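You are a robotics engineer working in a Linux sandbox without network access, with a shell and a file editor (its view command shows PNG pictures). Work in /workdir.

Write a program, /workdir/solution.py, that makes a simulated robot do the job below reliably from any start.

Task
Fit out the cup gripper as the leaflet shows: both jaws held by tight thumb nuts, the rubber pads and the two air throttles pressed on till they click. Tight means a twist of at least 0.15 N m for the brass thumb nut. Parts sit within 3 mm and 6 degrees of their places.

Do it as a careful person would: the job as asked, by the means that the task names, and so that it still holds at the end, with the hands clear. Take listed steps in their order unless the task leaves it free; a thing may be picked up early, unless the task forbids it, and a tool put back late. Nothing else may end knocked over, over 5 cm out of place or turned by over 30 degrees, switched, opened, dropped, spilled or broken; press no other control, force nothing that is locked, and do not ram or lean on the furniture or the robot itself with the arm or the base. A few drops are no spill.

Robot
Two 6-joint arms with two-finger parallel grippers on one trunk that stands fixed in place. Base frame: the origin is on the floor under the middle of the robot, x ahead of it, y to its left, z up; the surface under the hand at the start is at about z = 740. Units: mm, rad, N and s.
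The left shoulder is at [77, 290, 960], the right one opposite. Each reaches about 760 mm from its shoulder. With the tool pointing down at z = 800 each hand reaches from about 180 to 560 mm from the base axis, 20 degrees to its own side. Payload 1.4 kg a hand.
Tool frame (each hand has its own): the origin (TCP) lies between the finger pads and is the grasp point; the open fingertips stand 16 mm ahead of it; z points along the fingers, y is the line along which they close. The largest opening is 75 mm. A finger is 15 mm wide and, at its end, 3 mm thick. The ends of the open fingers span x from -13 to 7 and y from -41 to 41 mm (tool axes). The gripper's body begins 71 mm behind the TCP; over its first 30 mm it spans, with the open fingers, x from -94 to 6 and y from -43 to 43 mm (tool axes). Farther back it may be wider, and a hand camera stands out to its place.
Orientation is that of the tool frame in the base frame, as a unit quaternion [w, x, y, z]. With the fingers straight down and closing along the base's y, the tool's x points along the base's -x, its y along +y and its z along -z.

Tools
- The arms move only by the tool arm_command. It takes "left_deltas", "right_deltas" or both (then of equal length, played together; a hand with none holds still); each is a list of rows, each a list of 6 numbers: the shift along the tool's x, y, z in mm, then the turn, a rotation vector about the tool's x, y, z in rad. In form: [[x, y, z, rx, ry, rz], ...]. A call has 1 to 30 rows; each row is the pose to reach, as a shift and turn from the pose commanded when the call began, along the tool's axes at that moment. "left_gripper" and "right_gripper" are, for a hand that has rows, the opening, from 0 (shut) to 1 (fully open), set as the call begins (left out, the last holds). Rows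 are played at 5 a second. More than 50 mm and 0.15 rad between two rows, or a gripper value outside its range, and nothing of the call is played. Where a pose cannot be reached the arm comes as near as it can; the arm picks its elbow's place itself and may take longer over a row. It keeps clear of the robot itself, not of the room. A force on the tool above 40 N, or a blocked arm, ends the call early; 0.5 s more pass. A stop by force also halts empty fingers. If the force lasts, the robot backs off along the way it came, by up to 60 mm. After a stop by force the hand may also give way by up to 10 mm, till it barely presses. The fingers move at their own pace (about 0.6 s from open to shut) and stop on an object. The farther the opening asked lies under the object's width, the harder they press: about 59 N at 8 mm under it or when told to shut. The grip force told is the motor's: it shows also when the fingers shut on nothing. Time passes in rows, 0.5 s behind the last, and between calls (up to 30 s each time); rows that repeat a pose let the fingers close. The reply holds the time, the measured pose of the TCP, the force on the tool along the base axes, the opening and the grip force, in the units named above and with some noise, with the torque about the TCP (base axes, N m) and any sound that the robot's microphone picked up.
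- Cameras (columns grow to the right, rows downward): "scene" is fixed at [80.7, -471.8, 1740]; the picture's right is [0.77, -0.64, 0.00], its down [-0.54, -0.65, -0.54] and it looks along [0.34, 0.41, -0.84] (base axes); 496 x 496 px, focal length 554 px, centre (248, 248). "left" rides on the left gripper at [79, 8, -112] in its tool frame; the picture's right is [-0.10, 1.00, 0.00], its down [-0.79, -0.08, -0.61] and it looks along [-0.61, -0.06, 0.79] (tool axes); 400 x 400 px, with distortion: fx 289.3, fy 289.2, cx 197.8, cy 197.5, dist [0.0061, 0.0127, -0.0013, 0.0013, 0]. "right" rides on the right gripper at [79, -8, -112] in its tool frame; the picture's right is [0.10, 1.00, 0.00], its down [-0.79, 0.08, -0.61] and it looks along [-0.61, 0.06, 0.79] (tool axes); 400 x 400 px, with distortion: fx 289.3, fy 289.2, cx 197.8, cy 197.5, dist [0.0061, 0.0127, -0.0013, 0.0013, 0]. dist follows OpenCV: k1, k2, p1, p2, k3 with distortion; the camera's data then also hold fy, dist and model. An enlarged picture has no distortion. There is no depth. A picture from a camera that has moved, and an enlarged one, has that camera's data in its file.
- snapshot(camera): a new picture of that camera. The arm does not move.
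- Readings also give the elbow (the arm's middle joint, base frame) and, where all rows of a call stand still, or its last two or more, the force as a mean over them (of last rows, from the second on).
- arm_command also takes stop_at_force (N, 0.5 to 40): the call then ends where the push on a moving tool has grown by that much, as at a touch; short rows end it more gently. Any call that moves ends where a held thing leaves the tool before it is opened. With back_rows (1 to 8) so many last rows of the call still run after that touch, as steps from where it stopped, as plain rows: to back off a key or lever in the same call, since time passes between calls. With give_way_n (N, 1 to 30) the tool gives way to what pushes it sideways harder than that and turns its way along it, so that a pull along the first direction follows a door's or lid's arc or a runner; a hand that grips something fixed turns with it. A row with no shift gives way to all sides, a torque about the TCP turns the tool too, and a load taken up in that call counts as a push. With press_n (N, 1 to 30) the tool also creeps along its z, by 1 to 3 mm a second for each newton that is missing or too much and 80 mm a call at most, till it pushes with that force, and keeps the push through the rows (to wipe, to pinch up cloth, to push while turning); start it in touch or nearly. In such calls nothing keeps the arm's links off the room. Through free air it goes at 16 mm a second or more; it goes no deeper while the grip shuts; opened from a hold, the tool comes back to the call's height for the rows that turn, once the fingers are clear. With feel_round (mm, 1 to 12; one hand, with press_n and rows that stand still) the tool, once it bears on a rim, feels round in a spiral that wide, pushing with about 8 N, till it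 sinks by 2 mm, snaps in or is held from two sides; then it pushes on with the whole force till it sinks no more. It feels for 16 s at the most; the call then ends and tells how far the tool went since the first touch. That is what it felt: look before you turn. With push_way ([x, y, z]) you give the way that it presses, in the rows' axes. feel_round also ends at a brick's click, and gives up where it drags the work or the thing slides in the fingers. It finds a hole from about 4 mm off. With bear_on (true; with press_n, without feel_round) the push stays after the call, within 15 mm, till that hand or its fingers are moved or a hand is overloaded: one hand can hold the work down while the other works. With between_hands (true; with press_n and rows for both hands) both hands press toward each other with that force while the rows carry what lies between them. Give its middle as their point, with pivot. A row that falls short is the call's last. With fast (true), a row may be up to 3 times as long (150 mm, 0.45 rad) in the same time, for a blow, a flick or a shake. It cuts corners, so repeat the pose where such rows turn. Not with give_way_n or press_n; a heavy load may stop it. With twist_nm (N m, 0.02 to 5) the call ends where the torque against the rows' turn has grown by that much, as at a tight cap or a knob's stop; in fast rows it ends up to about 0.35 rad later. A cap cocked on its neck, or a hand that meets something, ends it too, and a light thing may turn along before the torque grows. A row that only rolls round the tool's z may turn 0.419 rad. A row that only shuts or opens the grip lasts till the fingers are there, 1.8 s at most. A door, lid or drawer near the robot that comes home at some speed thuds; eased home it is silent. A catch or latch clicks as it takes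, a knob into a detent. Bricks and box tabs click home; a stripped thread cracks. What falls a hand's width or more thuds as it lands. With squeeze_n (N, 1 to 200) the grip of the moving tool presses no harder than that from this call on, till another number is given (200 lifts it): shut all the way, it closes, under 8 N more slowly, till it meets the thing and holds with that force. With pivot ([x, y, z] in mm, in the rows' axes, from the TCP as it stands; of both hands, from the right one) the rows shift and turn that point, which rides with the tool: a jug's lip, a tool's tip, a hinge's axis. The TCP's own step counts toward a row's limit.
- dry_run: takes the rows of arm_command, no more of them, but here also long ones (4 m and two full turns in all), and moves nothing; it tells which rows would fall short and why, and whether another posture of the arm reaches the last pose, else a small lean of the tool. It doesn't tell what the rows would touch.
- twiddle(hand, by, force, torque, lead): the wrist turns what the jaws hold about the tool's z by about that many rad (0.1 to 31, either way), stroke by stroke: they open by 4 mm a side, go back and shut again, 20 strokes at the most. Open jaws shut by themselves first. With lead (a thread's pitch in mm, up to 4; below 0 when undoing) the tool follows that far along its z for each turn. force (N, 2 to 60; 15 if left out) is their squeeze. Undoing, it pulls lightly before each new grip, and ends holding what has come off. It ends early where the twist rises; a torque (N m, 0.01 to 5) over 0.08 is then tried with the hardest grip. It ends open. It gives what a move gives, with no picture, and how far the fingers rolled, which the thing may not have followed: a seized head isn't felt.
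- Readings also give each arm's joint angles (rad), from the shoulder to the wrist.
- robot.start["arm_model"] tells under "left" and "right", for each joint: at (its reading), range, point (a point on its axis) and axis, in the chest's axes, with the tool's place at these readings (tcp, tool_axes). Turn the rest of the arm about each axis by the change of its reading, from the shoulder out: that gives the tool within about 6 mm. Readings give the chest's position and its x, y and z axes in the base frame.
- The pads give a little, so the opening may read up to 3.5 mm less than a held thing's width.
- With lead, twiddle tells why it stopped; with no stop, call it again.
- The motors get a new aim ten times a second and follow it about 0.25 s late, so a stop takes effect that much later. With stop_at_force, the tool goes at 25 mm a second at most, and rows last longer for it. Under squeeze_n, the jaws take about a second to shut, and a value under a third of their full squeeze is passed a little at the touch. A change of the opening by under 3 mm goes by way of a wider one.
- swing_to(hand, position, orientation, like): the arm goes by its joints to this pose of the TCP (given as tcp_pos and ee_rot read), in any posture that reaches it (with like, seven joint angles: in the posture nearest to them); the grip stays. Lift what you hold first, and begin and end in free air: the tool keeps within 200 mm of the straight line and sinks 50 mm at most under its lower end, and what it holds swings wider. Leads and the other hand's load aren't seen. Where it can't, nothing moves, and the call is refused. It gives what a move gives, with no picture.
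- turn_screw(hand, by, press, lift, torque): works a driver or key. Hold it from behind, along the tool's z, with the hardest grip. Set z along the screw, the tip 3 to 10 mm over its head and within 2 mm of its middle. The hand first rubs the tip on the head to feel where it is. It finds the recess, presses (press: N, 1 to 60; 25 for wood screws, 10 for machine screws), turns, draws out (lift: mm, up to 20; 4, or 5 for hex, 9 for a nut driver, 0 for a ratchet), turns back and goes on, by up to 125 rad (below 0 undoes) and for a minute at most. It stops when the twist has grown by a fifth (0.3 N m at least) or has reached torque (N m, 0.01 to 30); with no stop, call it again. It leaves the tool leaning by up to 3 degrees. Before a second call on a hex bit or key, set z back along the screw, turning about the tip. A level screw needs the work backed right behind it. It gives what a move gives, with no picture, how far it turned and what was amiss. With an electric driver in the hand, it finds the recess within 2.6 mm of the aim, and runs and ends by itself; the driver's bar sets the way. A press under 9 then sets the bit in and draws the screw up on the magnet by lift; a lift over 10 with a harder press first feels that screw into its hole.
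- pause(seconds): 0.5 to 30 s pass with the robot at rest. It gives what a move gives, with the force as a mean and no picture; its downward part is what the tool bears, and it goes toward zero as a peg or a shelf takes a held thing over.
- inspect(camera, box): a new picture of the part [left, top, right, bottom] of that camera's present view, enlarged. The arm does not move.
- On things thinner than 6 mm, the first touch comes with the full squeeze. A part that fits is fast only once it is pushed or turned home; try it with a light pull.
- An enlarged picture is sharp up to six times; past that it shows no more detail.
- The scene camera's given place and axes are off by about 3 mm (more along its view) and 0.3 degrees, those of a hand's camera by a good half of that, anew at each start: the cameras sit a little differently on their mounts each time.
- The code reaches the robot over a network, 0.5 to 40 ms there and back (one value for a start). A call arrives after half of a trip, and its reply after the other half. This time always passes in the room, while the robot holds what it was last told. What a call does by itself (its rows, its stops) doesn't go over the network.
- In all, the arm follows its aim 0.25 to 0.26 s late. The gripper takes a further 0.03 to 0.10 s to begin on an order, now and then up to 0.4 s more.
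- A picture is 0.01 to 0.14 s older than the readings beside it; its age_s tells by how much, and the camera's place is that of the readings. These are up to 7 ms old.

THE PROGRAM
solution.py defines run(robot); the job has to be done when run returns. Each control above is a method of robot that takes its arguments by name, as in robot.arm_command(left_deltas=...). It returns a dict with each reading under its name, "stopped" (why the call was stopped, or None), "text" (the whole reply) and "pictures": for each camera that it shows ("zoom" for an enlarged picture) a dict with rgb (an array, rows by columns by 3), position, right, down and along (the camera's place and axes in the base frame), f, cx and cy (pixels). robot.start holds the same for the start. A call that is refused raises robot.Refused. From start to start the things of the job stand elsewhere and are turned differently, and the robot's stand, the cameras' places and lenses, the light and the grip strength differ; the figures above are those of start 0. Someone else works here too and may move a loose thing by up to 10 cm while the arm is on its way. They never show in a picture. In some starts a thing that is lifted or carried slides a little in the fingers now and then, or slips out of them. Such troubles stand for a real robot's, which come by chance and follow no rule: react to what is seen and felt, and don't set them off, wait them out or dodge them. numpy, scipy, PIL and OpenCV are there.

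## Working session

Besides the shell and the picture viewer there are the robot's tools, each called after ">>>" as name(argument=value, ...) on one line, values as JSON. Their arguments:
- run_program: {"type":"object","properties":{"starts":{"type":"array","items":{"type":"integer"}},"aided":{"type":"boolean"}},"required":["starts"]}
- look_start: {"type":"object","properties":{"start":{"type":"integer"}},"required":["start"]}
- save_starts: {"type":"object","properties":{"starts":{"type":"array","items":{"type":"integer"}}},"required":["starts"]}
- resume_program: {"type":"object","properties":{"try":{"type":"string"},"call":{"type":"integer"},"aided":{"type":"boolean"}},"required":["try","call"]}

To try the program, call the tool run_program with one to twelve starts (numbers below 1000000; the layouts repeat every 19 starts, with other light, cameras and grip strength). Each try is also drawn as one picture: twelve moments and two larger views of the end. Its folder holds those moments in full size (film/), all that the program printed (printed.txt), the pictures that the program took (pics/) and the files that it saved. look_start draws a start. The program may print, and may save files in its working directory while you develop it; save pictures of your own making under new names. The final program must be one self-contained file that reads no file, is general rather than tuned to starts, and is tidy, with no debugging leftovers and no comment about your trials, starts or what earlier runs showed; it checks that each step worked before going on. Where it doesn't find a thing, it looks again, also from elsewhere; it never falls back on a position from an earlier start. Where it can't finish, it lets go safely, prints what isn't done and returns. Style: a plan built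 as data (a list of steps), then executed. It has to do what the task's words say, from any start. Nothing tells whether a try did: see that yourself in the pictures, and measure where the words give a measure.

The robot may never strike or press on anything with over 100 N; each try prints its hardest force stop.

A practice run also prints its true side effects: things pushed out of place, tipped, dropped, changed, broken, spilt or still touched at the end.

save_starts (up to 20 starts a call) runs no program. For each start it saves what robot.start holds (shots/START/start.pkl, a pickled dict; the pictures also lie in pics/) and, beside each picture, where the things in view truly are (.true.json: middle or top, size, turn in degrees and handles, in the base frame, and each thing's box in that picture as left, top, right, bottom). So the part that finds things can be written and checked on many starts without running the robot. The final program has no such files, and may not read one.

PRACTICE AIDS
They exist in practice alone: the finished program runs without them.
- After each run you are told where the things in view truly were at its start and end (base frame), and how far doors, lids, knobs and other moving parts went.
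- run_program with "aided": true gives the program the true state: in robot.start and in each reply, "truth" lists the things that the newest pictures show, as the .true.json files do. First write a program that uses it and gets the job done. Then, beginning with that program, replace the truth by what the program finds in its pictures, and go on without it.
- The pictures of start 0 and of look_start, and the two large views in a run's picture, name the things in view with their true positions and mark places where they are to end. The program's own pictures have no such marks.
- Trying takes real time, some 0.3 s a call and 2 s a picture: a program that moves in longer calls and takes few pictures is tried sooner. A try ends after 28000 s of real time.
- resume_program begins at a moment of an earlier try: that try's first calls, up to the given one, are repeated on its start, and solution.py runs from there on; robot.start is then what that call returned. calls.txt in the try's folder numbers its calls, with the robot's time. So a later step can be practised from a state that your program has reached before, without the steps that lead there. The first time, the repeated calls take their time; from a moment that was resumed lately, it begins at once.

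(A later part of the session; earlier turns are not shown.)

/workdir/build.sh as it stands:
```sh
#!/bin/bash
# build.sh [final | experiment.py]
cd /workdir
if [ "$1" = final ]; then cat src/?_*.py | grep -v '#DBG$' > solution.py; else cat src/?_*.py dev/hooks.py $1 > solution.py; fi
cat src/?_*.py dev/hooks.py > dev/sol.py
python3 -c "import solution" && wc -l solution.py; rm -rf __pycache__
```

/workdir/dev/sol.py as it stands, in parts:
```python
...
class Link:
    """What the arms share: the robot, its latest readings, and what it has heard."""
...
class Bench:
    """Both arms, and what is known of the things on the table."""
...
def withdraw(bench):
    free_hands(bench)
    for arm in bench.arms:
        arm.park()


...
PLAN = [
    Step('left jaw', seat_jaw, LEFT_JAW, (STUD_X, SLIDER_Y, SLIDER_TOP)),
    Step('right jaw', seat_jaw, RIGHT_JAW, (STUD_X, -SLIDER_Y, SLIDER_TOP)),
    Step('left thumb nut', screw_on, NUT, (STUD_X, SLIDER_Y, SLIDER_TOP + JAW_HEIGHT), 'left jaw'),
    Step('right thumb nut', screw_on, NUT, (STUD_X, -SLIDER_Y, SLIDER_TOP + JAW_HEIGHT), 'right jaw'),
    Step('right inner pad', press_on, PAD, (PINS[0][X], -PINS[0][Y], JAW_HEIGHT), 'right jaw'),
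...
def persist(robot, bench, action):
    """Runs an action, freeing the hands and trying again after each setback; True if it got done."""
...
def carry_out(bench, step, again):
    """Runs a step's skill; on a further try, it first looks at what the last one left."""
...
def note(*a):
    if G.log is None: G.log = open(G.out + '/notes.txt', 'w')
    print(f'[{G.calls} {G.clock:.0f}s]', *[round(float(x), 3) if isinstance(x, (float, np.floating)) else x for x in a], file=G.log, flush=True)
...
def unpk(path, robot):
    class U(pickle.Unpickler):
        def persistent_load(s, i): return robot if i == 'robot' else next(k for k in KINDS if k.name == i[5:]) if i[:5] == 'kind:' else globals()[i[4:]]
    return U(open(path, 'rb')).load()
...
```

```bash
cd /workdir && cat src/e_bench.py
```

```text
# ---------------------------------------------------------------- knowing where things are

SIGHT = np.array([-0.39, 0, 0.92])          # in the tool frame: where the fingers leave the camera's view free
FIXTURE_VIEWS = ((400, 0.45, 0.0), (290, 0.25, 0.45), (330, 0.6, -0.45),      # distance, tilt, yaw
                 (340, 0.3, 0.0), (370, 0.55, 0.4), (300, 0.3, -0.3))
FIXTURE_SEARCH = ((590, 30), (590, 160), (590, -130), (470, 0), (700, 0))
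FIXTURE_LOOKOUTS = ((-30, 60, -0.6), (-30, -60, 0.6), (90, 110, 0.0), (90, -110, 0.0))
LOOKOUTS = ((330, 90), (560, 300), (400, 400), (520, 480), (680, 280), (470, 170), (270, 260), (680, 130))


class Bench:
    """Both arms, and what is known of the things on the table."""

    def __init__(self, robot, plan):
        self.plan, self.link = plan, Link(robot)
        self.arms = self.link.arms
        self.fixture = None
        self.fitted = {}                    # the parts on the fixture, by the names of their steps
        self.fast = []                      # those of them that can no longer shift
        self.loose = []                     # the parts that lie about
        self.stranded = []                  # those of them that no hand got at
        self.last_seen = {}                 # where a part of each kind last went missing
        self.sightings = []                 # arm, joint readings, and its hand's pose in the fixture's frame

    @property
    def built(self):
        return [self.fixture, *self.fitted.values()] if self.fixture else []

    @property
    def missing(self):
        """The kinds of which more parts are still to be fitted than are known to be at hand."""
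        needed = [step.kind for step in self.plan if step.name not in self.fitted]
        return [kind for kind in KINDS if needed.count(kind) > len(self.at_hand(kind))]

    def at_hand(self, kind):
        return [part for part in self.loose if part.kind is kind and part not in self.stranded]

    def use(self, arm):
        """Gets the other arm out of the way."""
        self.arms[arm is self.arms[0]].park()

    def look_from_above(self, arm, point, wish):
        """Aims the camera at a point from about the wished distance, tilt and yaw."""
        self.use(arm)
        choices = np.array(list(itertools.product(np.arange(250, 560, 25), np.arange(-0.2, 0.85, 0.1),
                                                  np.arange(-0.9, 1, 0.15))))
        distance, tilt, yaw = choices.T
        yaw = yaw + np.arctan2(point[Y] - arm.base[Y], point[X] - arm.base[X])
        target = arm.mount[:3, 3] + distance[:, None] * SIGHT
        poses = shift(*point) @ turn(Z, yaw) @ turn(Y, -tilt) @ DOWN @ shift(*-target.T)
        cost = arm.strain(poses) + (((choices - wish) / (60, 0.25, 0.3)) ** 2).sum(1)
        hidden = STAND.distance(np.linspace((poses @ arm.mount)[:, :3, 3], point, 20)).min(0) < 0
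        cost += 100 * (hidden | ((poses @ PINCH)[:, Z, 3] < CRUISE) | (crowding(poses, FULL_OPENING, []) >= 100))
        arm.opening = FULL_OPENING
        arm.travel(poses[cost.argmin()], wait=True)

    def look_over(self, point, distance=300, yaw=0.0):
        """Aims the nearer arm's camera at a point of the table; returns that arm."""
        arm = self.arms[int(point[Y] < 0)]
        self.look_from_above(arm, (*point[:2], TABLE), (distance, 0.2, yaw))
        return arm

    def survey(self):
        """Finds the fixture, corrects both arms' readings on it, and finds the parts."""
        for (x, y), arm in itertools.product(FIXTURE_SEARCH, self.arms[::-1]):
            if self.fixture is None:
                self.look_from_above(arm, (x, y, TABLE + 30), FIXTURE_VIEWS[0])
                self.fixture = self.spot_fixture(arm)
        if self.fixture is None:
            raise Setback('the cup gripper was not found')
        for arm in self.arms[::-1]:
            wishes = list(FIXTURE_VIEWS)
            while sum(sighting[0] is arm for sighting in self.sightings) < 3:
                if not wishes:
                    raise Setback(f'the {arm.side} camera does not make out the cup gripper')
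                self.look_from_above(arm, self.fixture.centre, wishes.pop(0))
                if seen := self.spot_fixture(arm):
                    self.sightings.append((arm, arm.solve(arm.reading), inv(seen.pose) @ arm.pose))
                    self.calibrate()
            self.scan(arm, untouched=True)
            for x, y in LOOKOUTS[:3]:
                self.scan(self.look_over((x, y * arm.sign), 400), untouched=True)
        for (x, y), sign in itertools.product(LOOKOUTS[3:], (1, -1)):
            if self.missing:
                self.scan(self.look_over((x, y * sign), 400), untouched=True)

    def spot_fixture(self, arm):
        """Finds the fixture in a picture, starting from what may be its blue or its red port mark."""
        arm.find_fingers()
        view, hand, solids = arm.look(), arm.hand, fixture_solids()
        marks = [(view.on_level(pixels, TABLE + BODY_TOP).mean(0), SLIDER_Y if colour == 'blue' else -SLIDER_Y)
                 for colour, pixels, _ in view.patches([hand]) if colour in ('red', 'blue') and 55 < len(pixels) < 900]
        poses = [self.fixture.pose] if self.fixture else []
        poses += [shift(*mark) @ turn(Z, yaw) @ shift(-PORT_X, -y, -BODY_TOP)
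                  for yaw in (0, 0.4, -0.4) for mark, y in marks if on_bench(mark)]
        options = [Thing(solids, pose) for pose in poses]
        return best_match([view], options, [hand], 16, 0.78, (20, 20, 20, 0.06, 0.06, 0.15), 200, insist=True)

    def calibrate(self):
        """Fits the joints' offsets and the fixture's place to all sightings so far."""
        def misses(values):
            self.arms[0].offsets, self.arms[1].offsets = values[:6], values[6:12]
            self.fixture.pose = shift(*values[12:14], TABLE) @ turn(Z, values[14])
            errors = [to_row(inv(arm.frames(angles + arm.offsets)[-1]) @ self.fixture.pose @ hand)
                      for arm, angles, hand in self.sightings]
            return np.r_[np.ravel(errors / np.repeat([0.8, 0.003], 3)), values[:12] / 0.025]

        before = self.fixture.pose
        first = np.r_[np.zeros(12), before[:2, 3], heading(before)]
        misses(least_squares(misses, first, loss='soft_l1', f_scale=2, x_scale='jac').x)
        for part in self.loose:
            part.pose = self.fixture.pose @ inv(before) @ part.pose
        note('calib', self.arms[0].offsets * 1e3, self.arms[1].offsets * 1e3, to_row(self.fixture.pose), np.abs(misses(np.r_[self.arms[0].offsets, self.arms[1].offsets, self.fixture.pose[:2, 3], heading(self.fixture.pose)])[:-12].reshape(-1, 6)).max(0))  #DBG

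    def scan(self, arm, untouched=False):
        """Brings the list of loose parts up to date for what the camera shows."""
        view, screens = arm.look(), [arm.hand, *self.built]
        patches = list(view.patches(screens, [kind.colour for kind in self.missing if not untouched]))
        for part in list(self.loose):
            if view.shows(part.points, screens, 15).all() and not any(
                    view.covered(patch, [part]).sum() > 12 for patch in patches):
                note('gone', part.kind.name, part.centre)  #DBG
                self.forget(part)
        for patch in patches:
            patch = patch._replace(pixels=patch.pixels[~view.covered(patch, self.loose)])
            fallen = not untouched and any(kind.colour == patch.colour for kind in self.missing)
            if len(patch.pixels) > 12 and (part := self.recognise(arm, view, patch, fallen)):
                self.loose = [part] + [other for other in self.loose if other.kind is not part.kind
                                       or norm(other.centre - part.centre) > 0.8 * part.radius]
                note('found', part.kind.name, part.centre, heading(part.pose), 'lean', lean(part.pose)); obs(arm, part)  #DBG

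    def recognise(self, arm, view, patch, fallen):
        """The part that shows as a patch, if there is one."""
        screens, levels = [arm.hand, *self.built], [TABLE]
        if fallen and self.fixture.distance(view.on_level(patch.pixels, TABLE + SLIDER_TOP)).min() < 15:
            levels.append(TABLE + BODY_TOP)
        options = [option for kind in KINDS if kind.colour == patch.colour
                   for level in levels for option in guesses(kind, view, patch, level, fallen)]
        if not best_match([view], options, screens, 8, 0.45):
            return None
        closer = arm.look(np.vstack([option.points for option in options[:2]]), 15)
        part = contest([closer], options, screens, *((0.6, 30) if options[0].kind.round else (0.76, 90)))
        if part is None or not on_bench(part.centre):
            return None
        gap = min(part.points[:, Z].min() - TABLE, *(thing.distance(part.points).min() for thing in self.built))
        if abs(gap) >= 14: note('implausible', part.kind.name, part.centre, gap)  #DBG
        return part if abs(gap) < 14 else None

    def forget(self, part):
        """Takes a part off the list, noting where it was."""
        self.loose = [other for other in self.loose if other is not part]
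        self.last_seen[part.kind.name] = part.centre

    def locate(self, arm, part, margin, quality):
        """Measures a loose part anew; False if it is no longer there."""
        screens = [arm.hand, *self.built, *(other for other in self.loose if other is not part)]
        view = arm.look(part.points, margin)
        seen = best_match([view], [Thing(part.solids, part.pose)], screens, 7, quality, insist=True)
        part.pose = (seen or part).pose
        return seen is not None

    def find(self, kind):
        """Returns a loose part of that kind that has just been seen where it was seen before."""
        hint = self.last_seen.get(kind.name, self.fixture.centre)[:2]
        lookouts = [(hint, 350), *(((x, y * sign), 400) for x, y in LOOKOUTS for sign in (1, -1))]
        lookouts += [(apply(self.fixture.pose, (x, y, 0))[:2], 300, yaw) for x, y, yaw in FIXTURE_LOOKOUTS]
        lookouts.sort(key=lambda lookout: norm(hint - lookout[0]))
        for _ in range(len(lookouts) + 6):
            if known := self.at_hand(kind):
                part = min(known, key=lambda part: norm(part.centre - self.fixture.centre))
                arm = self.look_over(part.centre)
                if not self.locate(arm, part, 20, 0.6):
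                    self.forget(part)
                self.scan(arm)
                if part in self.loose:
                    return part
            elif lookouts:
                self.scan(self.look_over(*lookouts.pop(0)))
            else:
                self.stranded = []
        raise DeadEnd(f'no {kind.name} was found')


# ---------------------------------------------------------------- choosing grips

# One carry: the hand's pose in the part's frame, the part's width there, and its poses at both ends.
Leg = namedtuple('Leg', 'cost arm grip width start end final')
TILTS = np.r_[-0.1:0.65:0.1, 0.66:1.01:0.0425]
SPINS = np.arange(-np.pi, np.pi, np.pi / 18)
RELAY_SPOTS = list(itertools.product(range(290, 471, 45), range(-200, 201, 50)))
RELAY_COST = 3.0
PLAY = 18.0                                 # how much wider than a part the fingers open
STAND = Thing([box(-200, 180, -290, 290, 0, 960)], np.eye(4))   # the robot keeps its hands out of this
SIGHT_LINE = np.linspace((10, 0, -2), (70, 0, -98), 15)     # from a held part to the camera


def grips(kind):
    """The poses of the hand in a part's frame in which it can fit that part."""
    heights = kind.grip_z + 6.5 * (np.cos(TILTS) + np.abs(np.sin(TILTS)))
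    return np.vstack([stance(kind.grip_x, 0, heights, yaw, TILTS) for yaw in ((0,) if kind.round else (0, np.pi))])


def clearance(points):
    """The room that points of the hand need, as their places are less sure far from the fingertips."""
    return np.clip(0.04 * (8 - points[:, Z]), 0, 6)


def nearness(slack):
    return np.where(slack < 0, 100 - slack, 4 * np.exp(-np.abs(slack) / 5))


def crowding(poses, opening, things):
    """How much things are in the way of the hand and its camera in each pose; 100 and more at a touch."""
    local = hand_points(opening)
    points = np.vstack([local, SIGHT_LINE]) @ poses[:, :3, :3].transpose(0, 2, 1) + poses[:, None, :3, 3]
    cost = np.zeros(len(poses))
    for distance in (points[..., Z] - TABLE + 3, *(thing.distance(points) for thing in (STAND, *things))):
        of_hand, of_sight = np.split(distance, [len(local)], 1)
        cost += nearness((of_hand - clearance(local)).min(1)) + 4 * (of_sight.min(1) < 1)
    return cost


def effort(arm, hands, width, things):
    """The cost of having the hand in poses, open round that width; 100 and more where it cannot be."""
    cost = arm.strain(hands) + 20 * (1 + hands[..., Z, Z]) ** 2
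    within = cost < 100
    cost[within] += crowding(hands[within], width + PLAY, things)
    return cost


def handling(arm, kind, poses, things):
    """For each of a part's poses and each grip: the cost, and the part's pose as best spun for it."""
    spun = poses[:, None] @ turn(Z, SPINS if kind.round else np.zeros(1))
    cost = effort(arm, spun[:, :, None] @ grips(kind), kind.width, things)
    return cost.min(1), np.take_along_axis(spun, cost.argmin(1)[..., None, None], 1)


def swing_range(arm, kind, seat, grip, things):
    """The widest run of spins in which an arm can hold a round part on its seat with that grip."""
    hands = seat @ turn(Z, SPINS) @ grip
    free = (arm.strain(hands) + crowding(hands, kind.width + PLAY, things) < 100) & (arm.room(hands)[:, 2] > 0.1)
    runs = [SPINS[list(run)] for ok, run in itertools.groupby(range(len(free)), free.__getitem__) if ok]
    return max(runs, key=len, default=SPINS[:1])


def free_spots(part, things, yaws=SPINS[::3]):
    """Poses on the table between the arms in which a part stands clear of other things."""
    spots = np.vstack([shift(x, y, TABLE) @ turn(Z, yaws) @ shift(*-part.middle[:2]) for x, y in RELAY_SPOTS])
    corners = np.array([apply(spot, part.corners) for spot in spots])
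    return spots[np.all([thing.distance(corners).min(1) > 25 for thing in things], 0)]


def tipped(part, up):
    """The pose, on a spot, of a part that is tipped so that a direction in its frame points up."""
    tip = Rotation.from_rotvec(unit(np.cross(up, UP) + 1e-6) * np.arccos(np.clip(up[Z], -1, 1)))
    return make_pose((*part.middle[:2], ((part.middle - part.corners) @ up).max()), tip) @ shift(*-part.middle)


def cheapest(legs, kind):
    leg = min(legs, key=lambda leg: leg.cost, default=None)
    if leg is None or leg.cost >= 100:
        raise DeadEnd(f'no hand gets at the {kind.name}')
    note('leg', kind.name, np.array([l.cost for l in legs[:4]]), leg.cost, leg.arm.side, 'tilt', np.arccos(-leg.grip[2, 2]), 'at', (leg.grip @ PINCH)[:3, 3], leg.width, 'from', leg.start[:3, 3], heading(leg.start), lean(leg.start), 'to', leg.end[:3, 3], heading(leg.end), lean(leg.end), leg.final)  #DBG
    return leg


def plan_hold(bench, kind, pose, things):
    """The best hold on a part that stays where it is."""
    legs = []
    for arm in bench.arms:
        (costs,), (spun,) = handling(arm, kind, pose[None], things)
        best = costs.argmin()
        legs.append(Leg(costs[best], arm, grips(kind)[best], kind.width, spun[best], spun[best], True))
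    return cheapest(legs, kind)


def righting_legs(arm, part, things, spots, onward):
    """Carries that take a part by any handle and put it on a spot, as nearly upright as can be."""
    step = np.pi / 30
    ups = (turn(Y, step * np.arange(-10, 8))[:, None] @ turn(X, step * np.arange(-10, 11)) @ DOWN)[..., Z, :3]
    ups, options = ups.reshape(-1, 3), []   # the upright, in the tool frame, in which the hand may let go
    for handle, width in handles(part.kind):
        holds = handle @ turn(Y, step * np.arange(60)) @ inv(PINCH)
        costs = effort(arm, part.pose @ holds, width, [*things, part]) + 0.04 * norm(handle[:3, 3] - part.middle)
        points = hand_points(width + PLAY)
        floor = (ups @ points.T - clearance(points)).min(1)
        for grip, cost in zip(holds[costs < 100], costs[costs < 100]):
            up = ups @ grip[:3, :3].T
            foot = (up @ part.corners.T).min(1)
            cost += 25 * np.arccos(up[:, Z].clip(-1, 1)) + 0.15 * (up @ part.middle - foot)
            total = cost + nearness(up @ grip[:3, 3] + floor - foot + 2) + 20 * (1 + ups[:, Z]) ** 2
            best = total.argmin()
            options.append((total[best], cost[best], grip, width, up[best]))
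    for _, cost, grip, width, up in sorted(options, key=lambda option: option[0])[:25]:
        ends = spots @ tipped(part, up)
        total = effort(arm, ends @ grip, width, things) + onward
        if total.min() < 100:
            yield Leg((cost + total.min()) / 3, arm, grip, width, part.pose, ends[total.argmin()], False)


def plan_leg(bench, part, seat):
    """The next carry toward a seat: straight there, or to a spot on the table for a new grip."""
    kind, things = part.kind, bench.built + [other for other in bench.loose if other is not part]
    part.pose = shift(z=max(0.0, TABLE - part.points[:, Z].min())) @ part.pose
    picks = {arm: handling(arm, kind, part.pose[None], things) for arm in bench.arms}
    places = {arm: handling(arm, kind, seat[None], things) for arm in bench.arms}
    for arm, (index, grip) in itertools.product(bench.arms, enumerate(grips(kind)) if kind is NUT else ()):
        spins = swing_range(arm, kind, seat, grip, things)
        places[arm][0][0, index] += 3 / (np.ptp(spins) + 0.01)
        places[arm][1][0, index] = seat @ turn(Z, spins[-1])

    def best(arm, cost, ends, final):
        total = picks[arm][0] + cost
        end, grip = np.unravel_index(total.argmin(), total.shape)
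        return Leg(total.min(), arm, grips(kind)[grip], kind.width, picks[arm][1][0, grip], ends[end, grip], final)

    legs = [best(arm, *places[arm], True) for arm in bench.arms]
    ideal = sum(min(cost.min() for cost, _ in table.values()) for table in (picks, places))
    if min(leg.cost for leg in legs) > min(ideal + RELAY_COST, 100):
        spots = free_spots(part, things, np.zeros(1) if kind.round else SPINS[::3])
        stops = {arm: handling(arm, kind, spots, things) for arm in bench.arms}
        onward = np.min([(stops[arm][0] + places[arm][0]).min(1) for arm in bench.arms], 0)
        onward = RELAY_COST + np.minimum(onward, 40 + onward / 20)
        legs += [best(arm, stops[arm][0] + onward[:, None], stops[arm][1], False) for arm in bench.arms]
        if min(leg.cost for leg in legs) >= 100:
            spots, onward = (free_spots(part, things), 0) if kind.round else (spots, onward)
            legs = [leg for arm in bench.arms for leg in righting_legs(arm, part, things, spots, onward)]
    if all(leg.cost >= 100 for leg in legs):
        bench.stranded.append(part)
    return cheapest(legs, kind)


# How a nut is turned: the hand's pose in its frame, and its spins in the course of a stroke.
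Stroke = namedtuple('Stroke', 'arm seat grip start middle end')


def plan_stroke(bench, seat):
    """The longest stroke that a hand can give a nut without leaning too far."""
    options = []
    for arm, (tilt, grip) in itertools.product(bench.arms, zip(TILTS[:-2], grips(NUT))):
        spins = swing_range(arm, NUT, seat, grip, bench.built)
        stroke = Stroke(arm, seat, grip, spins[-1], spins.mean(), spins[0])
        options.append((np.ptp(spins) - 2 * max(tilt, 0.65), stroke))
    stroke = max(options, key=lambda option: option[0])[1]
    if stroke.start - stroke.end < 0.3:
        raise Setback('no hand can turn the thumb nut')
    return stroke
```

```bash
cd /workdir && cat dev/hooks.py dev/x_curve.py; ls runs/033_start60/ck runs/031_start60; cat dev/sum.sh
```

```text
# ======== development hooks ========
import pickle, os, time, traceback, io, re
np.set_printoptions(precision=2, suppress=True, linewidth=220)
SC = np.array([1, 1, 1, 1e3, 1e3, 1e3])
class G: real = {}; calls = 0; clock = 0; log = None; rec = None; nsk = 0; sketch = True; out = '.'
def note(*a):
    if G.log is None: G.log = open(G.out + '/notes.txt', 'w')
    print(f'[{G.calls} {G.clock:.0f}s]', *[round(float(x), 3) if isinstance(x, (float, np.floating)) else x for x in a], file=G.log, flush=True)
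def sounds(arm): return {k: v for k, v in arm.reply.items() if not re.match('left_|right_|chest|left joints|right joints|pictures|text|truth|clock|stop', k)}
def sketch(views, things, screens, motion, hits, row):
    if not G.sketch: return
    moved = [Thing(t.solids, motion @ t.pose) for t in things]; ims = []
    for v in views:
        im = cv2.resize((255 * (v.image / 255.) ** 0.7).astype(np.uint8), None, fx=1.5, fy=1.5, interpolation=cv2.INTER_CUBIC)
        s = max(2, 0.3 * v.focal / norm(moved[0].centre - v.eye))
        P, n, d, w = find_edges(v, moved, screens, s); uv = v.pixels(P); r = d - dot(uv, n)
        for p, ri, wi in zip(uv, r, w): cv2.circle(im, tuple(np.round(((p + .5) * 1.5 - .5) * 16).astype(int).tolist()), 18, (0, 255, 0) if abs(ri) < .6 * s and wi > .15 else (255, 0, 255), -1, cv2.LINE_AA, 4)
        im = np.ascontiguousarray(im[::-1, ::-1])
        cv2.putText(im, f'{G.calls} q{sum(hits) / max(len(hits), 20):.2f} n{len(hits)} {(row * SC).round(1).tolist()}', (4, 20), 0, .55, (0, 255, 255), 1); ims.append(im)
    os.makedirs(G.out + '/sk', exist_ok=True); G.nsk += 1
    cv2.imwrite(f'{G.out}/sk/{G.calls:04d}_{G.nsk:04d}.jpg', np.hstack(ims)[:, :, ::-1])
class Tap:
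    def __init__(s, robot):
        s.r = robot; s.start = robot.start; s.Refused = robot.Refused; G.rec = open('rec.pkl', 'wb'); pickle.dump(dict(robot.start), G.rec)
    def __getattr__(s, name):
        def call(**k):
            t = time.time(); r = getattr(s.r, name)(**k); G.real[name] = G.real.get(name, 0) + time.time() - t; G.calls += 1; G.clock = r.get('clock', G.clock)
            pickle.dump((G.calls, name, k, {**r, 'pictures': {c: {a: b for a, b in p.items() if a != 'rgb'} for c, p in r.get('pictures', {}).items()}}), G.rec); G.rec.flush()
            return r
        return call
class Pk(pickle.Pickler):
    def persistent_id(s, o):
        if type(o).__name__ in ('Tap', 'Replay'): return 'robot'
        if isinstance(o, Kind): return 'kind:' + o.name
        if type(o).__name__ == 'function' and globals().get(o.__name__) is o: return 'cls:' + o.__name__
        if isinstance(o, type) and globals().get(o.__name__) is o and o.__module__ == Thing.__module__: return 'cls:' + o.__name__
def unpk(path, robot):
    class U(pickle.Unpickler):
        def persistent_load(s, i): return robot if i == 'robot' else next(k for k in KINDS if k.name == i[5:]) if i[:5] == 'kind:' else globals()[i[4:]]
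    return U(open(path, 'rb')).load()
def obs(arm, part):
    with open(G.out + '/obs.pkl', 'ab') as f: pickle.dump((G.calls, arm.sign, arm.solve(arm.reading), part.kind.name, apply(inv(arm.pose), part.centre), part.middle[2]), f)
_match, _vinit = match, View.__init__
def _v(s, picture, pose): _vinit(s, picture, pose); s.call = G.calls
View.__init__ = _v
def match(views, things, screens, spread, reach, frame=None, *start):
    sk, G.sketch = G.sketch, G.sketch and not start
    m = _match(views, things, screens, spread, reach, frame, *start); G.sketch = sk
    if start:
        if m.quality > G.q + .02: note('search', G.q, '->', m.quality); G.q = m.quality; sketch(views, things, screens, m.motion, [m.quality] * max(20, m.count), np.zeros(6))
    else: G.q = m.quality
    if G.rec and not start:
        nm = lambda t: (next((k.name for k in KINDS if k.solids is t.solids), None) or (t.kind.name if t.kind else 'fixture' if len(t.solids) > 12 else round(2 * (t.solids[1].corners[0, 1] - FINGER[0, 2]), 2)), t.pose)
        with open('matches.pkl', 'ab') as f: pickle.dump(dict(views=[(v.call, v.focal, v.middle, v.axes, v.eye) for v in views], things=[nm(t) for t in things], screens=[nm(t) for t in screens], spread=spread, reach=reach, frame=frame, m=tuple(m), by=[f.name for f in traceback.extract_stack()[-5:-1]]), f)
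    return m
def checkpoint(bench, tag, **k):
    note('CHECKPOINT', tag); os.makedirs(G.out + '/ck', exist_ok=True)
    try: Pk(open(f'{G.out}/ck/{G.calls}.pkl', 'wb')).dump(dict(bench=bench, tag=tag, **k))
    except Exception as e: note('no checkpoint', repr(e))
_run = run
def run(robot):
    t = time.process_time()
    try: (globals().get('experiment') or _run)(Tap(robot))
    except Exception: note(traceback.format_exc()); print(traceback.format_exc()[-100:])
    note('cpu', time.process_time() - t, {k: round(v) for k, v in G.real.items()})


def experiment(robot):
    c = unpk('/workdir/runs/027_start43/ck/210.pkl', robot); bench, stroke = c['bench'], c['stroke']
    arm, middle = stroke.arm, (stroke.start + stroke.end) / 2
    def yaw(): return [t['yaw'] for t in arm.reply.get('truth', []) if 'nut' in t['name'] and t['centre'][2] > 800 or 'left' in t['name']]
    for again in range(9):
        arm.opening = LET_GO
        arm.move(stroke.seat @ turn(Z, middle + 0.3) @ shift(z=1.5) @ stroke.grip, pace=0.7, settle=True)
        note('at', to_row(inv(stroke.seat @ turn(Z, middle + 0.3)) @ arm.pose @ inv(stroke.grip)) * SC)
        arm.grip(0.0); T = []
        for spin in middle + 0.3 - 0.07 * np.arange(1, 11):
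            arm.play([arm.angles(stroke.seat @ turn(Z, spin) @ shift(z=1.5) @ stroke.grip)])
            off = to_row(inv(stroke.seat @ turn(Z, spin) @ shift(z=1.5)) @ arm.pose @ inv(stroke.grip)) * SC
            note('step', yaw(), arm.read('torque'), arm.read('force'), arm.read('width'), off, (arm.solve(arm.aim) - arm.solve(arm.reading)) * 1e3); T.append(arm.read('torque')[Z])
        arm.grip(LET_GO)
runs/031_start60:
calls.txt
film
film.png
pics
printed.txt
solution.py

runs/033_start60/ck:
133.pkl
220.pkl
283.pkl
370.pkl
453.pkl
46.pkl
480.pkl
502.pkl
527.pkl
549.pkl
597.pkl
625.pkl
89.pkl
#!/bin/bash
# sum.sh run [regex]
for d in /workdir/runs/$(printf %03d $1)_*; do echo "== $(basename $d)"; grep CHECKPOINT $d/notes.txt | grep -v near | sed -E 's/\[([0-9]+) ([0-9]+)s\] CHECKPOINT (begin )?(.)[a-z]* ?(.?)[a-z]* ?(.?).*/\4\5\6@\1:\2/' | tr '\n' ' '; echo; grep -E "${2:-SETBACK|Error|trouble|twists|cpu}" $d/notes.txt | cut -c1-230; grep HEARD $d/notes.txt | sed -E 's/\[([0-9]+) .*HEARD /\1:/' | tr '\n' ' '; echo; done
```

```bash
cd /workdir && cat runs/031_start60/printed.txt | head -30; sed -n 555,600p runs/031_start60/calls.txt | cut -c1-160; grep -n CHECKPOINT runs/033_start60/notes.txt
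```

```text
Setback: stopped in row 9 (left hand): the force on the tool passed its limit at 40 N (the readings are from after the stop); the commanded pose is now the measured one
Setback: the rubber pad has come off its click again
Setback: the red throttle does not go on
Setback: the red throttle does not go on
Setback: the red throttle does not go on
Setback: the red throttle does not go on
Setback: the red throttle does not go on
Setback: the red throttle does not go on
Setback: the red throttle does not go on
Setback: the red throttle does not go on
Setback: the red throttle does not go on
Not done: red throttle
555 918.6 s arm_command
556 919.5 s arm_command
557 920.2 s arm_command
558 921.5 s arm_command
559 925.3 s arm_command
560 926.2 s arm_command
561 926.9 s arm_command
562 927.6 s arm_command
563 928.3 s arm_command
564 929.0 s arm_command
565 929.9 s arm_command
566 930.8 s arm_command
567 932.0 s arm_command
568 935.7 s arm_command
569 936.6 s arm_command
570 937.5 s arm_command
571 938.2 s arm_command
572 938.9 s arm_command
573 939.8 s arm_command
574 943.3 s arm_command
575 944.1 s arm_command
576 944.1 s inspect
577 944.1 s inspect
578 947.1 s arm_command
579 951.2 s arm_command
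580 953.9 s arm_command
581 954.0 s inspect
582 954.0 s inspect
583 956.8 s arm_command
584 956.8 s inspect
585 960.2 s arm_command
586 960.2 s inspect
587 963.6 s arm_command
588 963.6 s inspect
589 964.6 s arm_command
590 965.9 s arm_command
591 965.9 s inspect
592 969.5 s arm_command
593 969.5 s inspect
594 969.5 s inspect
595 973.0 s arm_command
596 973.0 s inspect
597 973.1 s inspect
598 977.9 s arm_command
599 979.0 s arm_command
600 980.4 s arm_command
19:[46 54s] CHECKPOINT begin left jaw
49:[89 123s] CHECKPOINT begin right jaw
80:[133 194s] CHECKPOINT begin left thumb nut
154:[220 411s] CHECKPOINT near
171:[283 487s] CHECKPOINT begin right thumb nut
246:[370 703s] CHECKPOINT near
267:[453 798s] CHECKPOINT begin right inner pad
286:[480 837s] CHECKPOINT begin right outer pad
303:[502 867s] CHECKPOINT begin left inner pad
321:[527 906s] CHECKPOINT begin left outer pad
338:[549 943s] CHECKPOINT begin blue throttle
374:[597 1028s] CHECKPOINT begin red throttle
393:[625 1075s] CHECKPOINT end
```

```bash
cd /workdir && cat > dev/x_loosen.py <<'EOF'


def adopt(old, robot):
    bench = Bench.__new__(Bench); bench.__dict__.update(old.__dict__)
    link = Link.__new__(Link); link.robot, link.readings, link.sounds, link.arms = robot, dict(robot.start), [], old.arms
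    bench.link, bench.plan = link, PLAN
    for arm in link.arms:
        arm.link = link; arm.aim, arm.adrift = arm.reading, True
    return bench

def experiment(robot):
    c = unpk('/workdir/runs/033_start60/ck/370.pkl', robot); bench = adopt(c['bench'], robot)
    note(list(bench.fitted), [k for k in bench.arms[0].__dict__])
    left = list(PLAN[3:])
    while left and persist(robot, bench, lambda again: carry_out(bench, left[0], again)):
        left.pop(0)
    persist(robot, bench, lambda again: withdraw(bench))
    print('Not done: ' + ', '.join(step.name for step in left) if left else 'The cup gripper is fitted out.')
EOF
./build.sh dev/x_loosen.py
```

```text
1821 solution.py
```

>>> resume_program(try="031_start60", call=578, aided=true)

```text
start 60: the program ran to its end; ended at 1327 s after 253 calls; force stops 1, the hardest at 40 N; side effects: none; picture: runs/034_start60/film.png
truly, at the start (base frame, mm): left gripper jaw middle [513.0, -176.0, 755.0], turned 85.0 degrees; right gripper jaw middle [619.0, 181.0, 755.0], turned 117.0 degrees; brass thumb nut middle [533.0, -298.0, 747.0], turned 63.0 degrees; brass thumb nut middle [449.0, -249.0, 747.0], turned 172.0 degrees; rubber grip pad middle [375.0, 396.0, 752.0], turned 160.0 degrees; rubber grip pad middle [430.0, 326.0, 752.0], turned 67.0 degrees; rubber grip pad middle [566.0, 367.0, 752.0], turned 28.0 degrees; rubber grip pad middle [690.0, 311.0, 752.0], turned 67.0 degrees; blue air throttle middle [485.0, -374.0, 757.0], turned 99.0 degrees; red air throttle middle [765.0, -229.0, 757.0], turned 17.0 degrees
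truly, at the end (base frame, mm): left gripper jaw middle [579.0, 59.0, 821.0], turned -90.0 degrees; right gripper jaw middle [579.0, -19.0, 821.0], turned -90.0 degrees; brass thumb nut middle [638.0, -13.0, 827.0], turned 38.0 degrees; brass thumb nut middle [638.0, 53.0, 827.0], turned -161.0 degrees; rubber grip pad middle [523.0, 59.0, 833.0], turned 135.0 degrees; rubber grip pad middle [574.0, 63.0, 833.0], turned 44.0 degrees; rubber grip pad middle [524.0, -19.0, 833.0], turned -6.0 degrees; rubber grip pad middle [575.0, -23.0, 833.0], turned 21.0 degrees; blue air throttle middle [690.0, 53.0, 820.0], turned 154.0 degrees; red air throttle middle [690.0, -13.0, 820.0], turned 47.0 degrees
The cup gripper is fitted out.
```

```bash
cd /workdir && head -70 runs/034_start60/notes.txt | cut -c1-220; grep -E "SETBACK|HEARD" runs/034_start60/notes.txt | cut -c1-200
```

```text
[0 0s] ['left jaw', 'right jaw', 'left thumb nut', 'right thumb nut'] ['robot', 'side', 'reply', 'sounds', 'sign', 'base', 'aim', 'adrift', 'offsets', 'skew', 'snags', 'opening', 'held', 'span', 'mount', 'mount_known', '
[0 0s] CHECKPOINT begin right thumb nut
[0 0s] stroke right 0.915 1.222 -0.175
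[5 951s] bearings 0.77 451 [-0.13 -2.05  0.82] [-2.18 -1.79 -4.43]
[9 956s] bearings 0.7 407 [-0.68  1.14  0.38] [ 0.88 -0.43  0.47]
[9 956s] GAP -0.179 jaw [  0.66  -0.27 -14.15  -0.22  -0.26 -64.27]
[9 956s] CHECKPOINT near
[11 961s] swing 1.222 [-0.12 -0.03 -0.44] [-6.2  0.3  0.7] 20.6 49.3 [  1.42  -2.26   0.4   -1.9    3.08 -36.08]
[13 966s] swing -0.175 [ 0.   -0.02  0.02] [-1.2 -0.3 -0.6] 30.7 0.1 [ 1.09 -0.06  2.26  4.18 -1.26 -1.83]
[15 969s] swing 0.524 [-0.05 -0.12 -0.63] [-6.3 -2.2  0. ] 20.5 50.4 [  2.22  -1.34   1.6    7.9   -6.44 -51.4 ]
[16 970s] leg rubber pad [1.18 1.  ] 1.002 right tilt 0.5 at [ 0.    0.   15.82] 19.8 from [519.67 -20.18 819.32] 0.617 0.0 to [519.67 -20.18 819.32] 0.617 0.0 True
[19 973s] bearings 0.83 538 [-1.51  2.63  1.3 ] [-5.18  3.16 -4.68]
[23 978s] bearings 0.84 423 [ 0.1  -1.79 -0.28] [ 6.99 -0.41  6.7 ]
[23 978s] askew -70.123
[26 983s] bearings 0.89 417 [ 0.41 -1.09  0.16] [-0.15  0.23 -1.16]
[26 983s] askew -68.314
[29 987s] bearings 0.82 492 [ 0.62 -1.07  0.06] [-2.26 -1.35 -1.91]
[29 987s] askew -63.399
[32 991s] bearings 0.8 586 [ 0.07 -0.84  0.08] [ 0.16 -0.93 -1.03]
[32 991s] askew -53.418
[35 995s] bearings 0.79 673 [ 0.15 -0.19 -0.09] [-1.3  -1.49 -0.61]
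[35 995s] askew -38.424
[38 1000s] bearings 0.76 736 [-0.    0.15 -0.12] [-0.58  0.23 -0.25]
[38 1000s] askew -24.058
[44 1009s] bearings 0.83 446 [-0.38 -1.86  0.64] [-1.96 -3.21 -5.16]
[48 1014s] bearings 0.78 407 [-0.69  1.73  0.57] [0.31 2.46 3.12]
[48 1014s] GAP -0.141 jaw [  0.61  -0.19 -14.14  -0.34  -1.52  -5.48]
[48 1014s] CHECKPOINT near
[52 1018s] twists [0.   0.21 0.36 0.48] read 0.57 z 2.47
[54 1023s] swing 0.524 [-0.01  0.06  0.01] [ 3.   0.5 -1. ] 30.3 0.1 [-0.32  0.72  0.95  1.02  3.46  2.9 ]
[57 1024s] bearings 0.79 402 [ 0.21 -0.84  0.24] [ 0.17  0.2  -1.19]
[57 1024s] GAP -0.183 jaw [  0.73  -0.19 -14.13  -1.1   -0.88  -3.95]
[58 1027s] CHECKPOINT begin right inner pad
[64 1035s] leg rubber pad [  4.18 277.74] 4.178 left tilt 0.703 at [ 0.    0.   16.16] 19.8 from [691.53 303.01 740.22] 0.062 0.022 to [570.93 -31.49 819.33] -0.544 0.001 True
[66 1038s] pick 0 miss [ -0.61  -0.04 -41.95] part [690.4  304.07 737.48   0.01   0.02   0.04]
[68 1042s] pick 1 miss [ 0.66 -0.77  3.22] part [689.45 305.23 739.13   0.01   0.02   0.13]
[70 1045s] pick 2 miss [ 1.2  -1.83  1.27] part [689.45 304.96 738.62   0.01   0.02   0.19]
[72 1048s] pick 3 miss [-0.75 -2.51 -0.54] part [689.55 305.   739.39   0.01   0.02   0.27]
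[74 1052s] gripped 18.6 49.5
[76 1054s] held 0.281 0.865 [  1.58  -0.18   0.81  -1.87 -20.38   1.09]
[79 1057s] bearings 0.81 787 [-0.53  0.22  2.8 ] [-10.    -0.61  -0.86]
[79 1057s] held 0.688 0.76 [  0.69  -0.01  -0.22  17.2   -6.28 -11.35]
[79 1057s] sight [ 2.14 -0.58 30.16 25.99 -8.09 -6.04] F [-1.8  1.9  0.4]
[82 1061s] bearings 0.82 813 [-0.09 -0.07  0.42] [-0.21  2.56 -2.51]
[82 1061s] held 0.792 0.771 [ 0.01  0.01  0.01  0.01 -0.02  0.01]
[82 1061s] sight [-0.45  0.11 24.31  1.15  0.89  0.13] F [-0.8  1.5  0.2]
[83 1066s] lower 3.0 3.5 [ -0.98   1.1   12.62  -0.67 -10.86   2.29] F [-4.4  2.4  6.6]
[85 1066s] bearings 0.82 799 [ 0.16  1.7  -1.83] [1.97 4.39 1.21]
[85 1066s] held 0.74 0.729 [-0.01  0.01 -0.01  0.01 -0.13  0.01]
[85 1066s] sight [ -0.23  -0.43  14.46  -0.09 -15.77   1.08] F [-4.4  2.4  6.6]
[86 1071s] lower 3.0 3.5 [  3.05  -2.05   0.83  -4.88 -10.51  -1.97] F [ 2.9 -2.3  2.9]
[88 1071s] bearings 0.79 731 [-0.42 -1.57  0.89] [ 0.81 -2.86  0.19]
[88 1071s] held 0.677 0.698 [-0.02 -0.   -0.02  0.03 -0.33 -0.02]
[88 1071s] sight [ 2.56 -0.51 -0.09 -7.02 -8.82 -2.16] F [ 2.9 -2.3  2.9]
[89 1074s] HEARD snap
[89 1074s] lower 0 6.5 [ 2.33 -0.32 -2.87  5.94 -5.88 -4.35] F [-2.5  1.5  4.9]
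[90 1076s] eased [  3.44   1.01  -0.95  14.33 -12.1   -4.18] F [-2.6  1.8  0.5]
[94 1079s] bearings 0.8 720 [1.54 1.74 1.35] [-3.21  0.53 -0.14]
[94 1079s] seated [ 2.65 -0.22 -1.42 11.69  2.05 -0.04]
[94 1079s] CHECKPOINT begin right outer pad
[97 1083s] leg rubber pad [  1.9  240.67] 1.9 left tilt 0.5 at [ 0.    0.   15.82] 19.8 from [566.95 363.13 740.29] 0.077 0.031 to [519.76 -27.04 819.28] -0.544 0.001 True
[99 1086s] pick 0 miss [ -1.58   0.8  -43.39] part [566.83 362.67 735.67   0.01   0.02   0.08]
[101 1089s] pick 1 miss [ 0.49 -0.56  2.73] part [566.82 361.   736.99   0.01   0.02   0.06]
[103 1092s] pick 2 miss [0.6  0.22 0.34] part [566.69 361.54 737.03   0.01   0.02   0.03]
[104 1093s] gripped 18.0 50.2
[106 1094s] held 0.74 0.76 [-0.02 -0.03  0.   -0.06 -0.05  0.04]
[109 1098s] bearings 0.83 844 [0.62 1.92 2.89] [-10.78   4.15   0.09]
[109 1098s] held 0.729 0.76 [ 0.19 -0.17 -0.09 -4.61 -7.2   3.64]
[109 1098s] sight [ 2.66 -2.03 29.73  1.77 -8.35  1.13] F [ 2.5 -2.4  0.6]
[112 1102s] bearings 0.84 874 [-0.31 -0.43  0.58] [-3.86 -2.58 -1.4 ]
[89 1074s] HEARD snap
[116 1112s] HEARD snap
[141 1149s] HEARD snap
[166 1189s] HEARD snap
[211 1265s] HEARD snap
```

View /workdir/runs/034_start60/film.png

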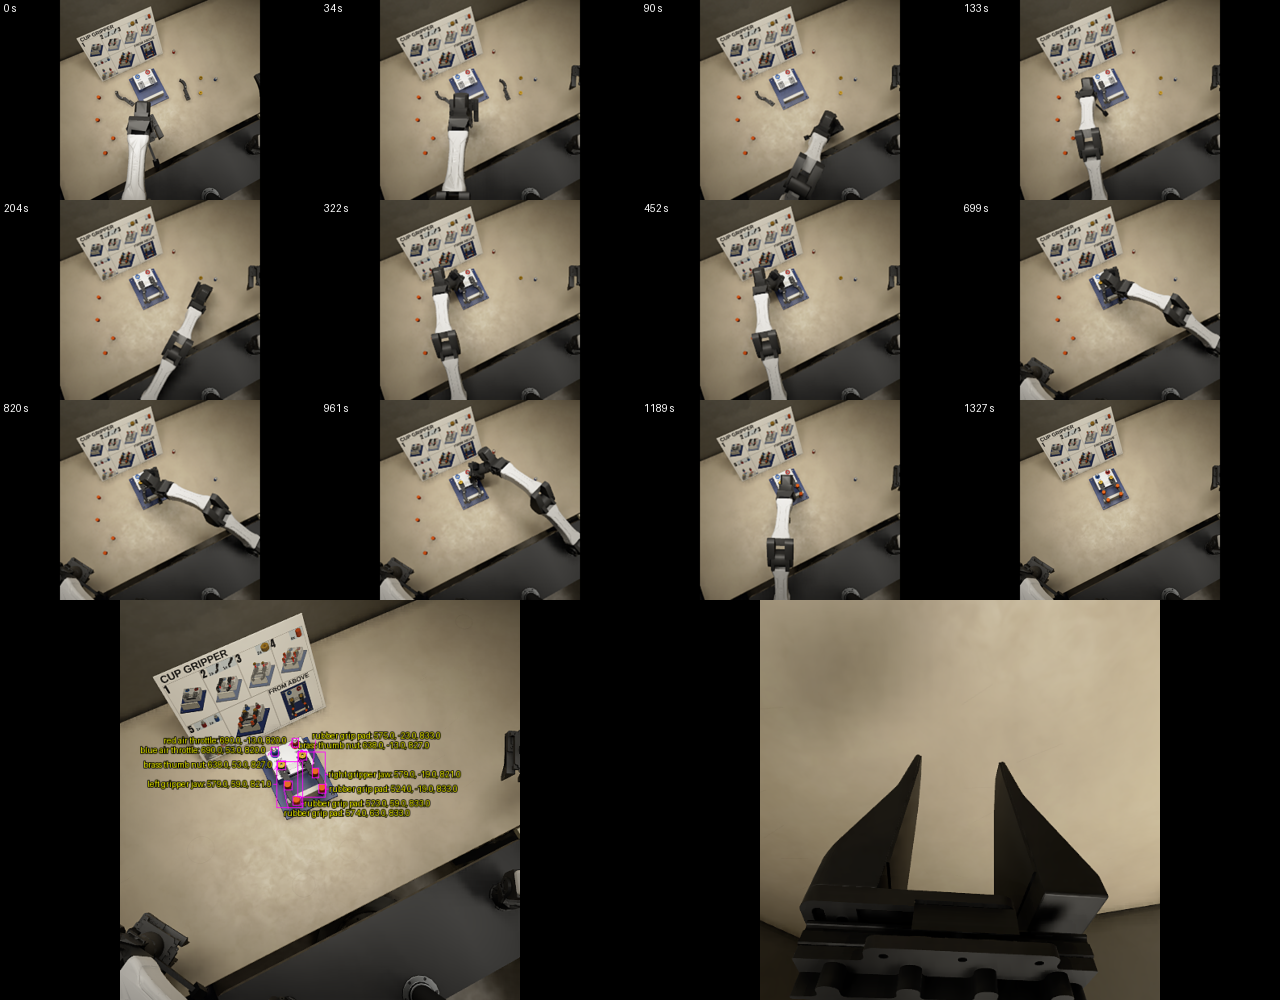

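```bash
cd /workdir && sed -n '/begin blue throttle/,$p' runs/034_start60/notes.txt | grep -v -E "bearings|pick|found" | cut -c1-200; echo; sed -n '/begin blue throttle/,$p' runs/033_start60/notes.txt | grep -v -E "bearings|pick|found" | cut -c1-200
```

```text
[171 1193s] CHECKPOINT begin blue throttle
[175 1199s] leg blue throttle [205.18 134.77 215.88  14.04] 14.043 right tilt 0.2 at [ 0.    0.   17.16] 17.6 from [ 468.21 -380.36  740.05] -0.211 0.006 to [ 425. -150.  740.] 0.349 0.0 False
[177 1204s] leg blue throttle [205.18 134.77 215.88  14.04] 14.043 right tilt 0.2 at [ 0.    0.   17.16] 17.6 from [ 468.21 -380.36  740.05] -0.211 0.006 to [ 425. -150.  740.] 0.349 0.0 False
[184 1217s] gripped 16.2 50.6
[186 1219s] held 0.611 0.752 [  0.05  -0.17  -0.35 -10.77  10.62   5.88]
[188 1222s] held 0.673 0.69 [-0.01  0.   -0.    0.04  0.35 -0.02]
[189 1226s] set down [ 425.99 -149.34  738.6     0.     -0.      0.35] [-1.5 -0.3  2. ]
[191 1228s] leg blue throttle [ 10.55 134.68  15.07  14.04] 10.553 left tilt 0.915 at [ 0.    0.   18.62] 17.6 from [ 425.96 -149.38  740.  ] -0.87 0.0 to [687.34  42.22 802.  ] -0.54 0.0 True
[194 1239s] search 0.191 -> 0.304
[194 1239s] search 0.304 -> 0.609
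[194 1239s] search 0.609 -> 0.982
[199 1246s] gripped 17.0 50.1
[201 1248s] held 0.716 0.703 [ 0.05  0.    0.19  0.03  0.3  -0.02]
[204 1251s] held 0.784 0.724 [ 0.03  0.01  0.    0.06  0.3  -0.03]
[204 1251s] sight [ 1.02 -1.69 27.66 -5.74 -0.76 -1.86] F [ 0.5 -0.3  0.7]
[207 1256s] held 0.767 0.776 [ 0.04  0.02  0.06  0.05  0.11 -0.03]
[207 1256s] sight [-2.28 -0.65 16.74 -1.96  7.3  -2.01] F [ 7.7 -3.1 -0.3]
[210 1260s] held 0.819 0.75 [ 0.02  0.01 -0.01  0.02  0.08 -0.01]
[210 1260s] sight [-2.24  1.43 15.41  0.09 13.79 -0.65] F [ 8.1 -3.6 -1.2]
[211 1265s] HEARD snap
[211 1265s] lower 3.0 3.5 [-0.13 -1.1  -1.28  2.2  -2.28 -0.11] F [ 9.1 -3.3  3. ]
[212 1266s] eased [ 0.14 -0.49 -0.78  2.7  -4.02  0.09] F [-0.5  0.   0.4]
[216 1268s] seated [ 0.2   0.04 -0.14  0.95 -1.57 -0.02]
[216 1268s] CHECKPOINT begin red throttle
[220 1277s] leg red throttle [400.66  15.94] 15.942 right tilt 0.958 at [ 0.    0.   18.56] 17.6 from [ 755.42 -241.48  740.01] 0.013 0.001 to [686.25 -23.77 802.  ] 0.507 0.0 True
[226 1286s] search 0.765 -> 0.79
[226 1286s] search 0.79 -> 0.815
[230 1293s] gripped 16.5 50.0
[232 1294s] held 0.562 0.691 [  0.94  -0.07   0.82  -2.39 -10.43   1.15]
[235 1297s] held 0.672 0.72 [ 0.22  0.19 -0.02  6.13 -6.92 -2.91]
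[235 1297s] sight [-0.99  1.15 21.87 10.93  0.91 -1.46] F [1.8 1.2 0.8]
[238 1302s] held 0.696 0.72 [-0.05 -0.02 -0.   -0.67  4.43  0.3 ]
[238 1302s] sight [-0.28 -1.14 19.91 -2.08  8.32 -1.76] F [-1.2  0.4 -0.7]
[239 1307s] lower 3.0 3.5 [-0.53  0.02 -0.55  0.69  2.01 -1.21] F [4.6 3.5 2.5]
[241 1307s] held 0.75 0.777 [ 0.17  0.09  0.05  4.51 -7.6  -2.12]
[241 1307s] sight [ 0.75  0.23  0.74  1.98 -6.44  0.5 ] F [4.6 3.5 2.5]
[242 1310s] lower 0 6.5 [ 0.58  1.58 -2.65  2.19  1.04  3.53] F [-0.5 -0.3  4.9]
[243 1312s] lower 0 8.061 [ 0.04  0.93 -3.92  4.85  0.34  2.63] F [-4.1 -1.2  8.4]
[244 1314s] eased [  1.42   1.17   0.44   0.85 -10.68   4.94] F [-1.4  0.2  0.5]
[248 1317s] seated [  0.5   -0.14   0.    -2.16 -19.56   0.  ]
[253 1327s] cpu 69.088 {'arm_command': 437, 'swing_to': 1, 'inspect': 80}

[549 943s] CHECKPOINT begin blue throttle
[553 950s] leg blue throttle [204.3  134.69 215.    14.05] 14.046 right tilt 0.2 at [ 0.    0.   17.16] 17.6 from [ 468.16 -379.74  740.07] -0.212 0.008 to [ 425. -150.  740.] 0.349 0.0 False
[555 955s] leg blue throttle [204.3  134.69 215.    14.05] 14.046 right tilt 0.2 at [ 0.    0.   17.16] 17.6 from [ 468.16 -379.74  740.07] -0.212 0.008 to [ 425. -150.  740.] 0.349 0.0 False
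[560 966s] gripped 16.4 50.9
[562 968s] held 0.531 0.637 [  0.59  -0.16  -0.73 -10.33  18.38   5.99]
[564 971s] held 0.584 0.575 [-0.02  0.01 -0.    0.03  0.31 -0.01]
[565 975s] set down [ 424.94 -150.13  738.4    -0.      0.      0.35] [0.3 0.1 1.3]
[567 978s] leg blue throttle [ 10.55 134.69  15.07  14.04] 10.554 left tilt 0.915 at [ 0.    0.   18.62] 17.6 from [ 424.96 -150.11  740.  ] -0.875 0.0 to [687.34  42.22 802.  ] -0.54 0.0 True
[570 988s] search 0.165 -> 0.487
[570 988s] search 0.487 -> 0.878
[577 1000s] gripped 17.0 49.8
[579 1001s] held 0.735 0.667 [ 0.01 -0.01  0.01  0.11 -0.05 -0.06]
[582 1005s] held 0.726 0.78 [ 0.48  0.05 -0.12  7.06  6.74 -3.59]
[582 1005s] sight [ 1.78 -2.26 24.66  7.1   4.58 -6.66] F [-1.8  0.3  1.6]
[585 1010s] held 0.797 0.795 [ 0.02  0.01 -0.    0.1  -0.15 -0.05]
[585 1010s] sight [-1.13  2.38 13.27  3.15  5.51  3.19] F [ 1.9 -0.4 -0.5]
[588 1015s] held 0.814 0.829 [ 0.38  0.05 -0.01  2.   -8.35 -0.93]
[588 1015s] sight [-0.86  0.63 13.58  0.89 -2.34 -0.97] F [ 1.2 -0.1  0.6]
[589 1021s] lower 3.0 3.5 [-0.42 -0.18 -1.44 -0.02  3.91 -2.88] F [-6.6  1.4  2.3]
[591 1021s] held 0.752 0.786 [-0.21 -0.05  0.02 -1.51 -0.42  0.74]
[591 1021s] sight [  0.45  -0.04   0.89  -1.23   0.43 -10.81] F [-6.6  1.4  2.3]
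[592 1023s] HEARD snap
[592 1023s] lower 0 6.5 [ 0.79 -0.5  -1.61  6.29 -5.8  -3.58] F [ 3.3 -2.2  7.8]
[593 1025s] eased [  2.01  -1.78   0.61   7.54 -10.05  -3.62] F [-3.4  1.1  2. ]
[597 1028s] seated [ 0.23  0.11 -0.12  3.35 -8.07 -0.03]
[597 1028s] CHECKPOINT begin red throttle
[601 1038s] leg red throttle [400.26  15.61] 15.607 right tilt 0.958 at [ 0.    0.   18.56] 17.6 from [ 754.92 -241.53  740.01] 0.009 0.001 to [686.25 -23.77 802.  ] 0.507 0.0 True
[611 1055s] gripped 16.3 49.6
[613 1057s] held 0.678 0.852 [ 1.    0.06 -0.23  2.09  5.28 -0.97]
[616 1060s] held 0.802 0.81 [ 0.02 -0.   -0.03 -0.01  0.08  0.01]
[616 1060s] sight [ 0.21  2.76 22.15  4.5   7.22  3.75] F [ 0.5 -0.1  0. ]
[619 1065s] held 0.777 0.793 [-0.08  0.03 -0.   -0.78  3.93  0.42]
[619 1065s] sight [-0.07  0.68 17.86 -0.75  7.43  1.14] F [-3.5 -1.6  0.6]
[620 1072s] HEARD snap
[620 1072s] lower 3.0 3.5 [-0.86  0.61 -1.71  0.19  4.31 -2.03] F [1.9 0.9 1.1]
[621 1073s] eased [ 0.2   1.99 -0.23 -0.63 -4.7  -0.98] F [7.3 2.7 1.1]
[625 1075s] seated [  0.75  -0.13  -0.06  -1.91 -19.92  -0.  ]
[625 1075s] CHECKPOINT end
[630 1084s] cpu 118.261 {'arm_command': 1213, 'swing_to': 1, 'inspect': 173}
```

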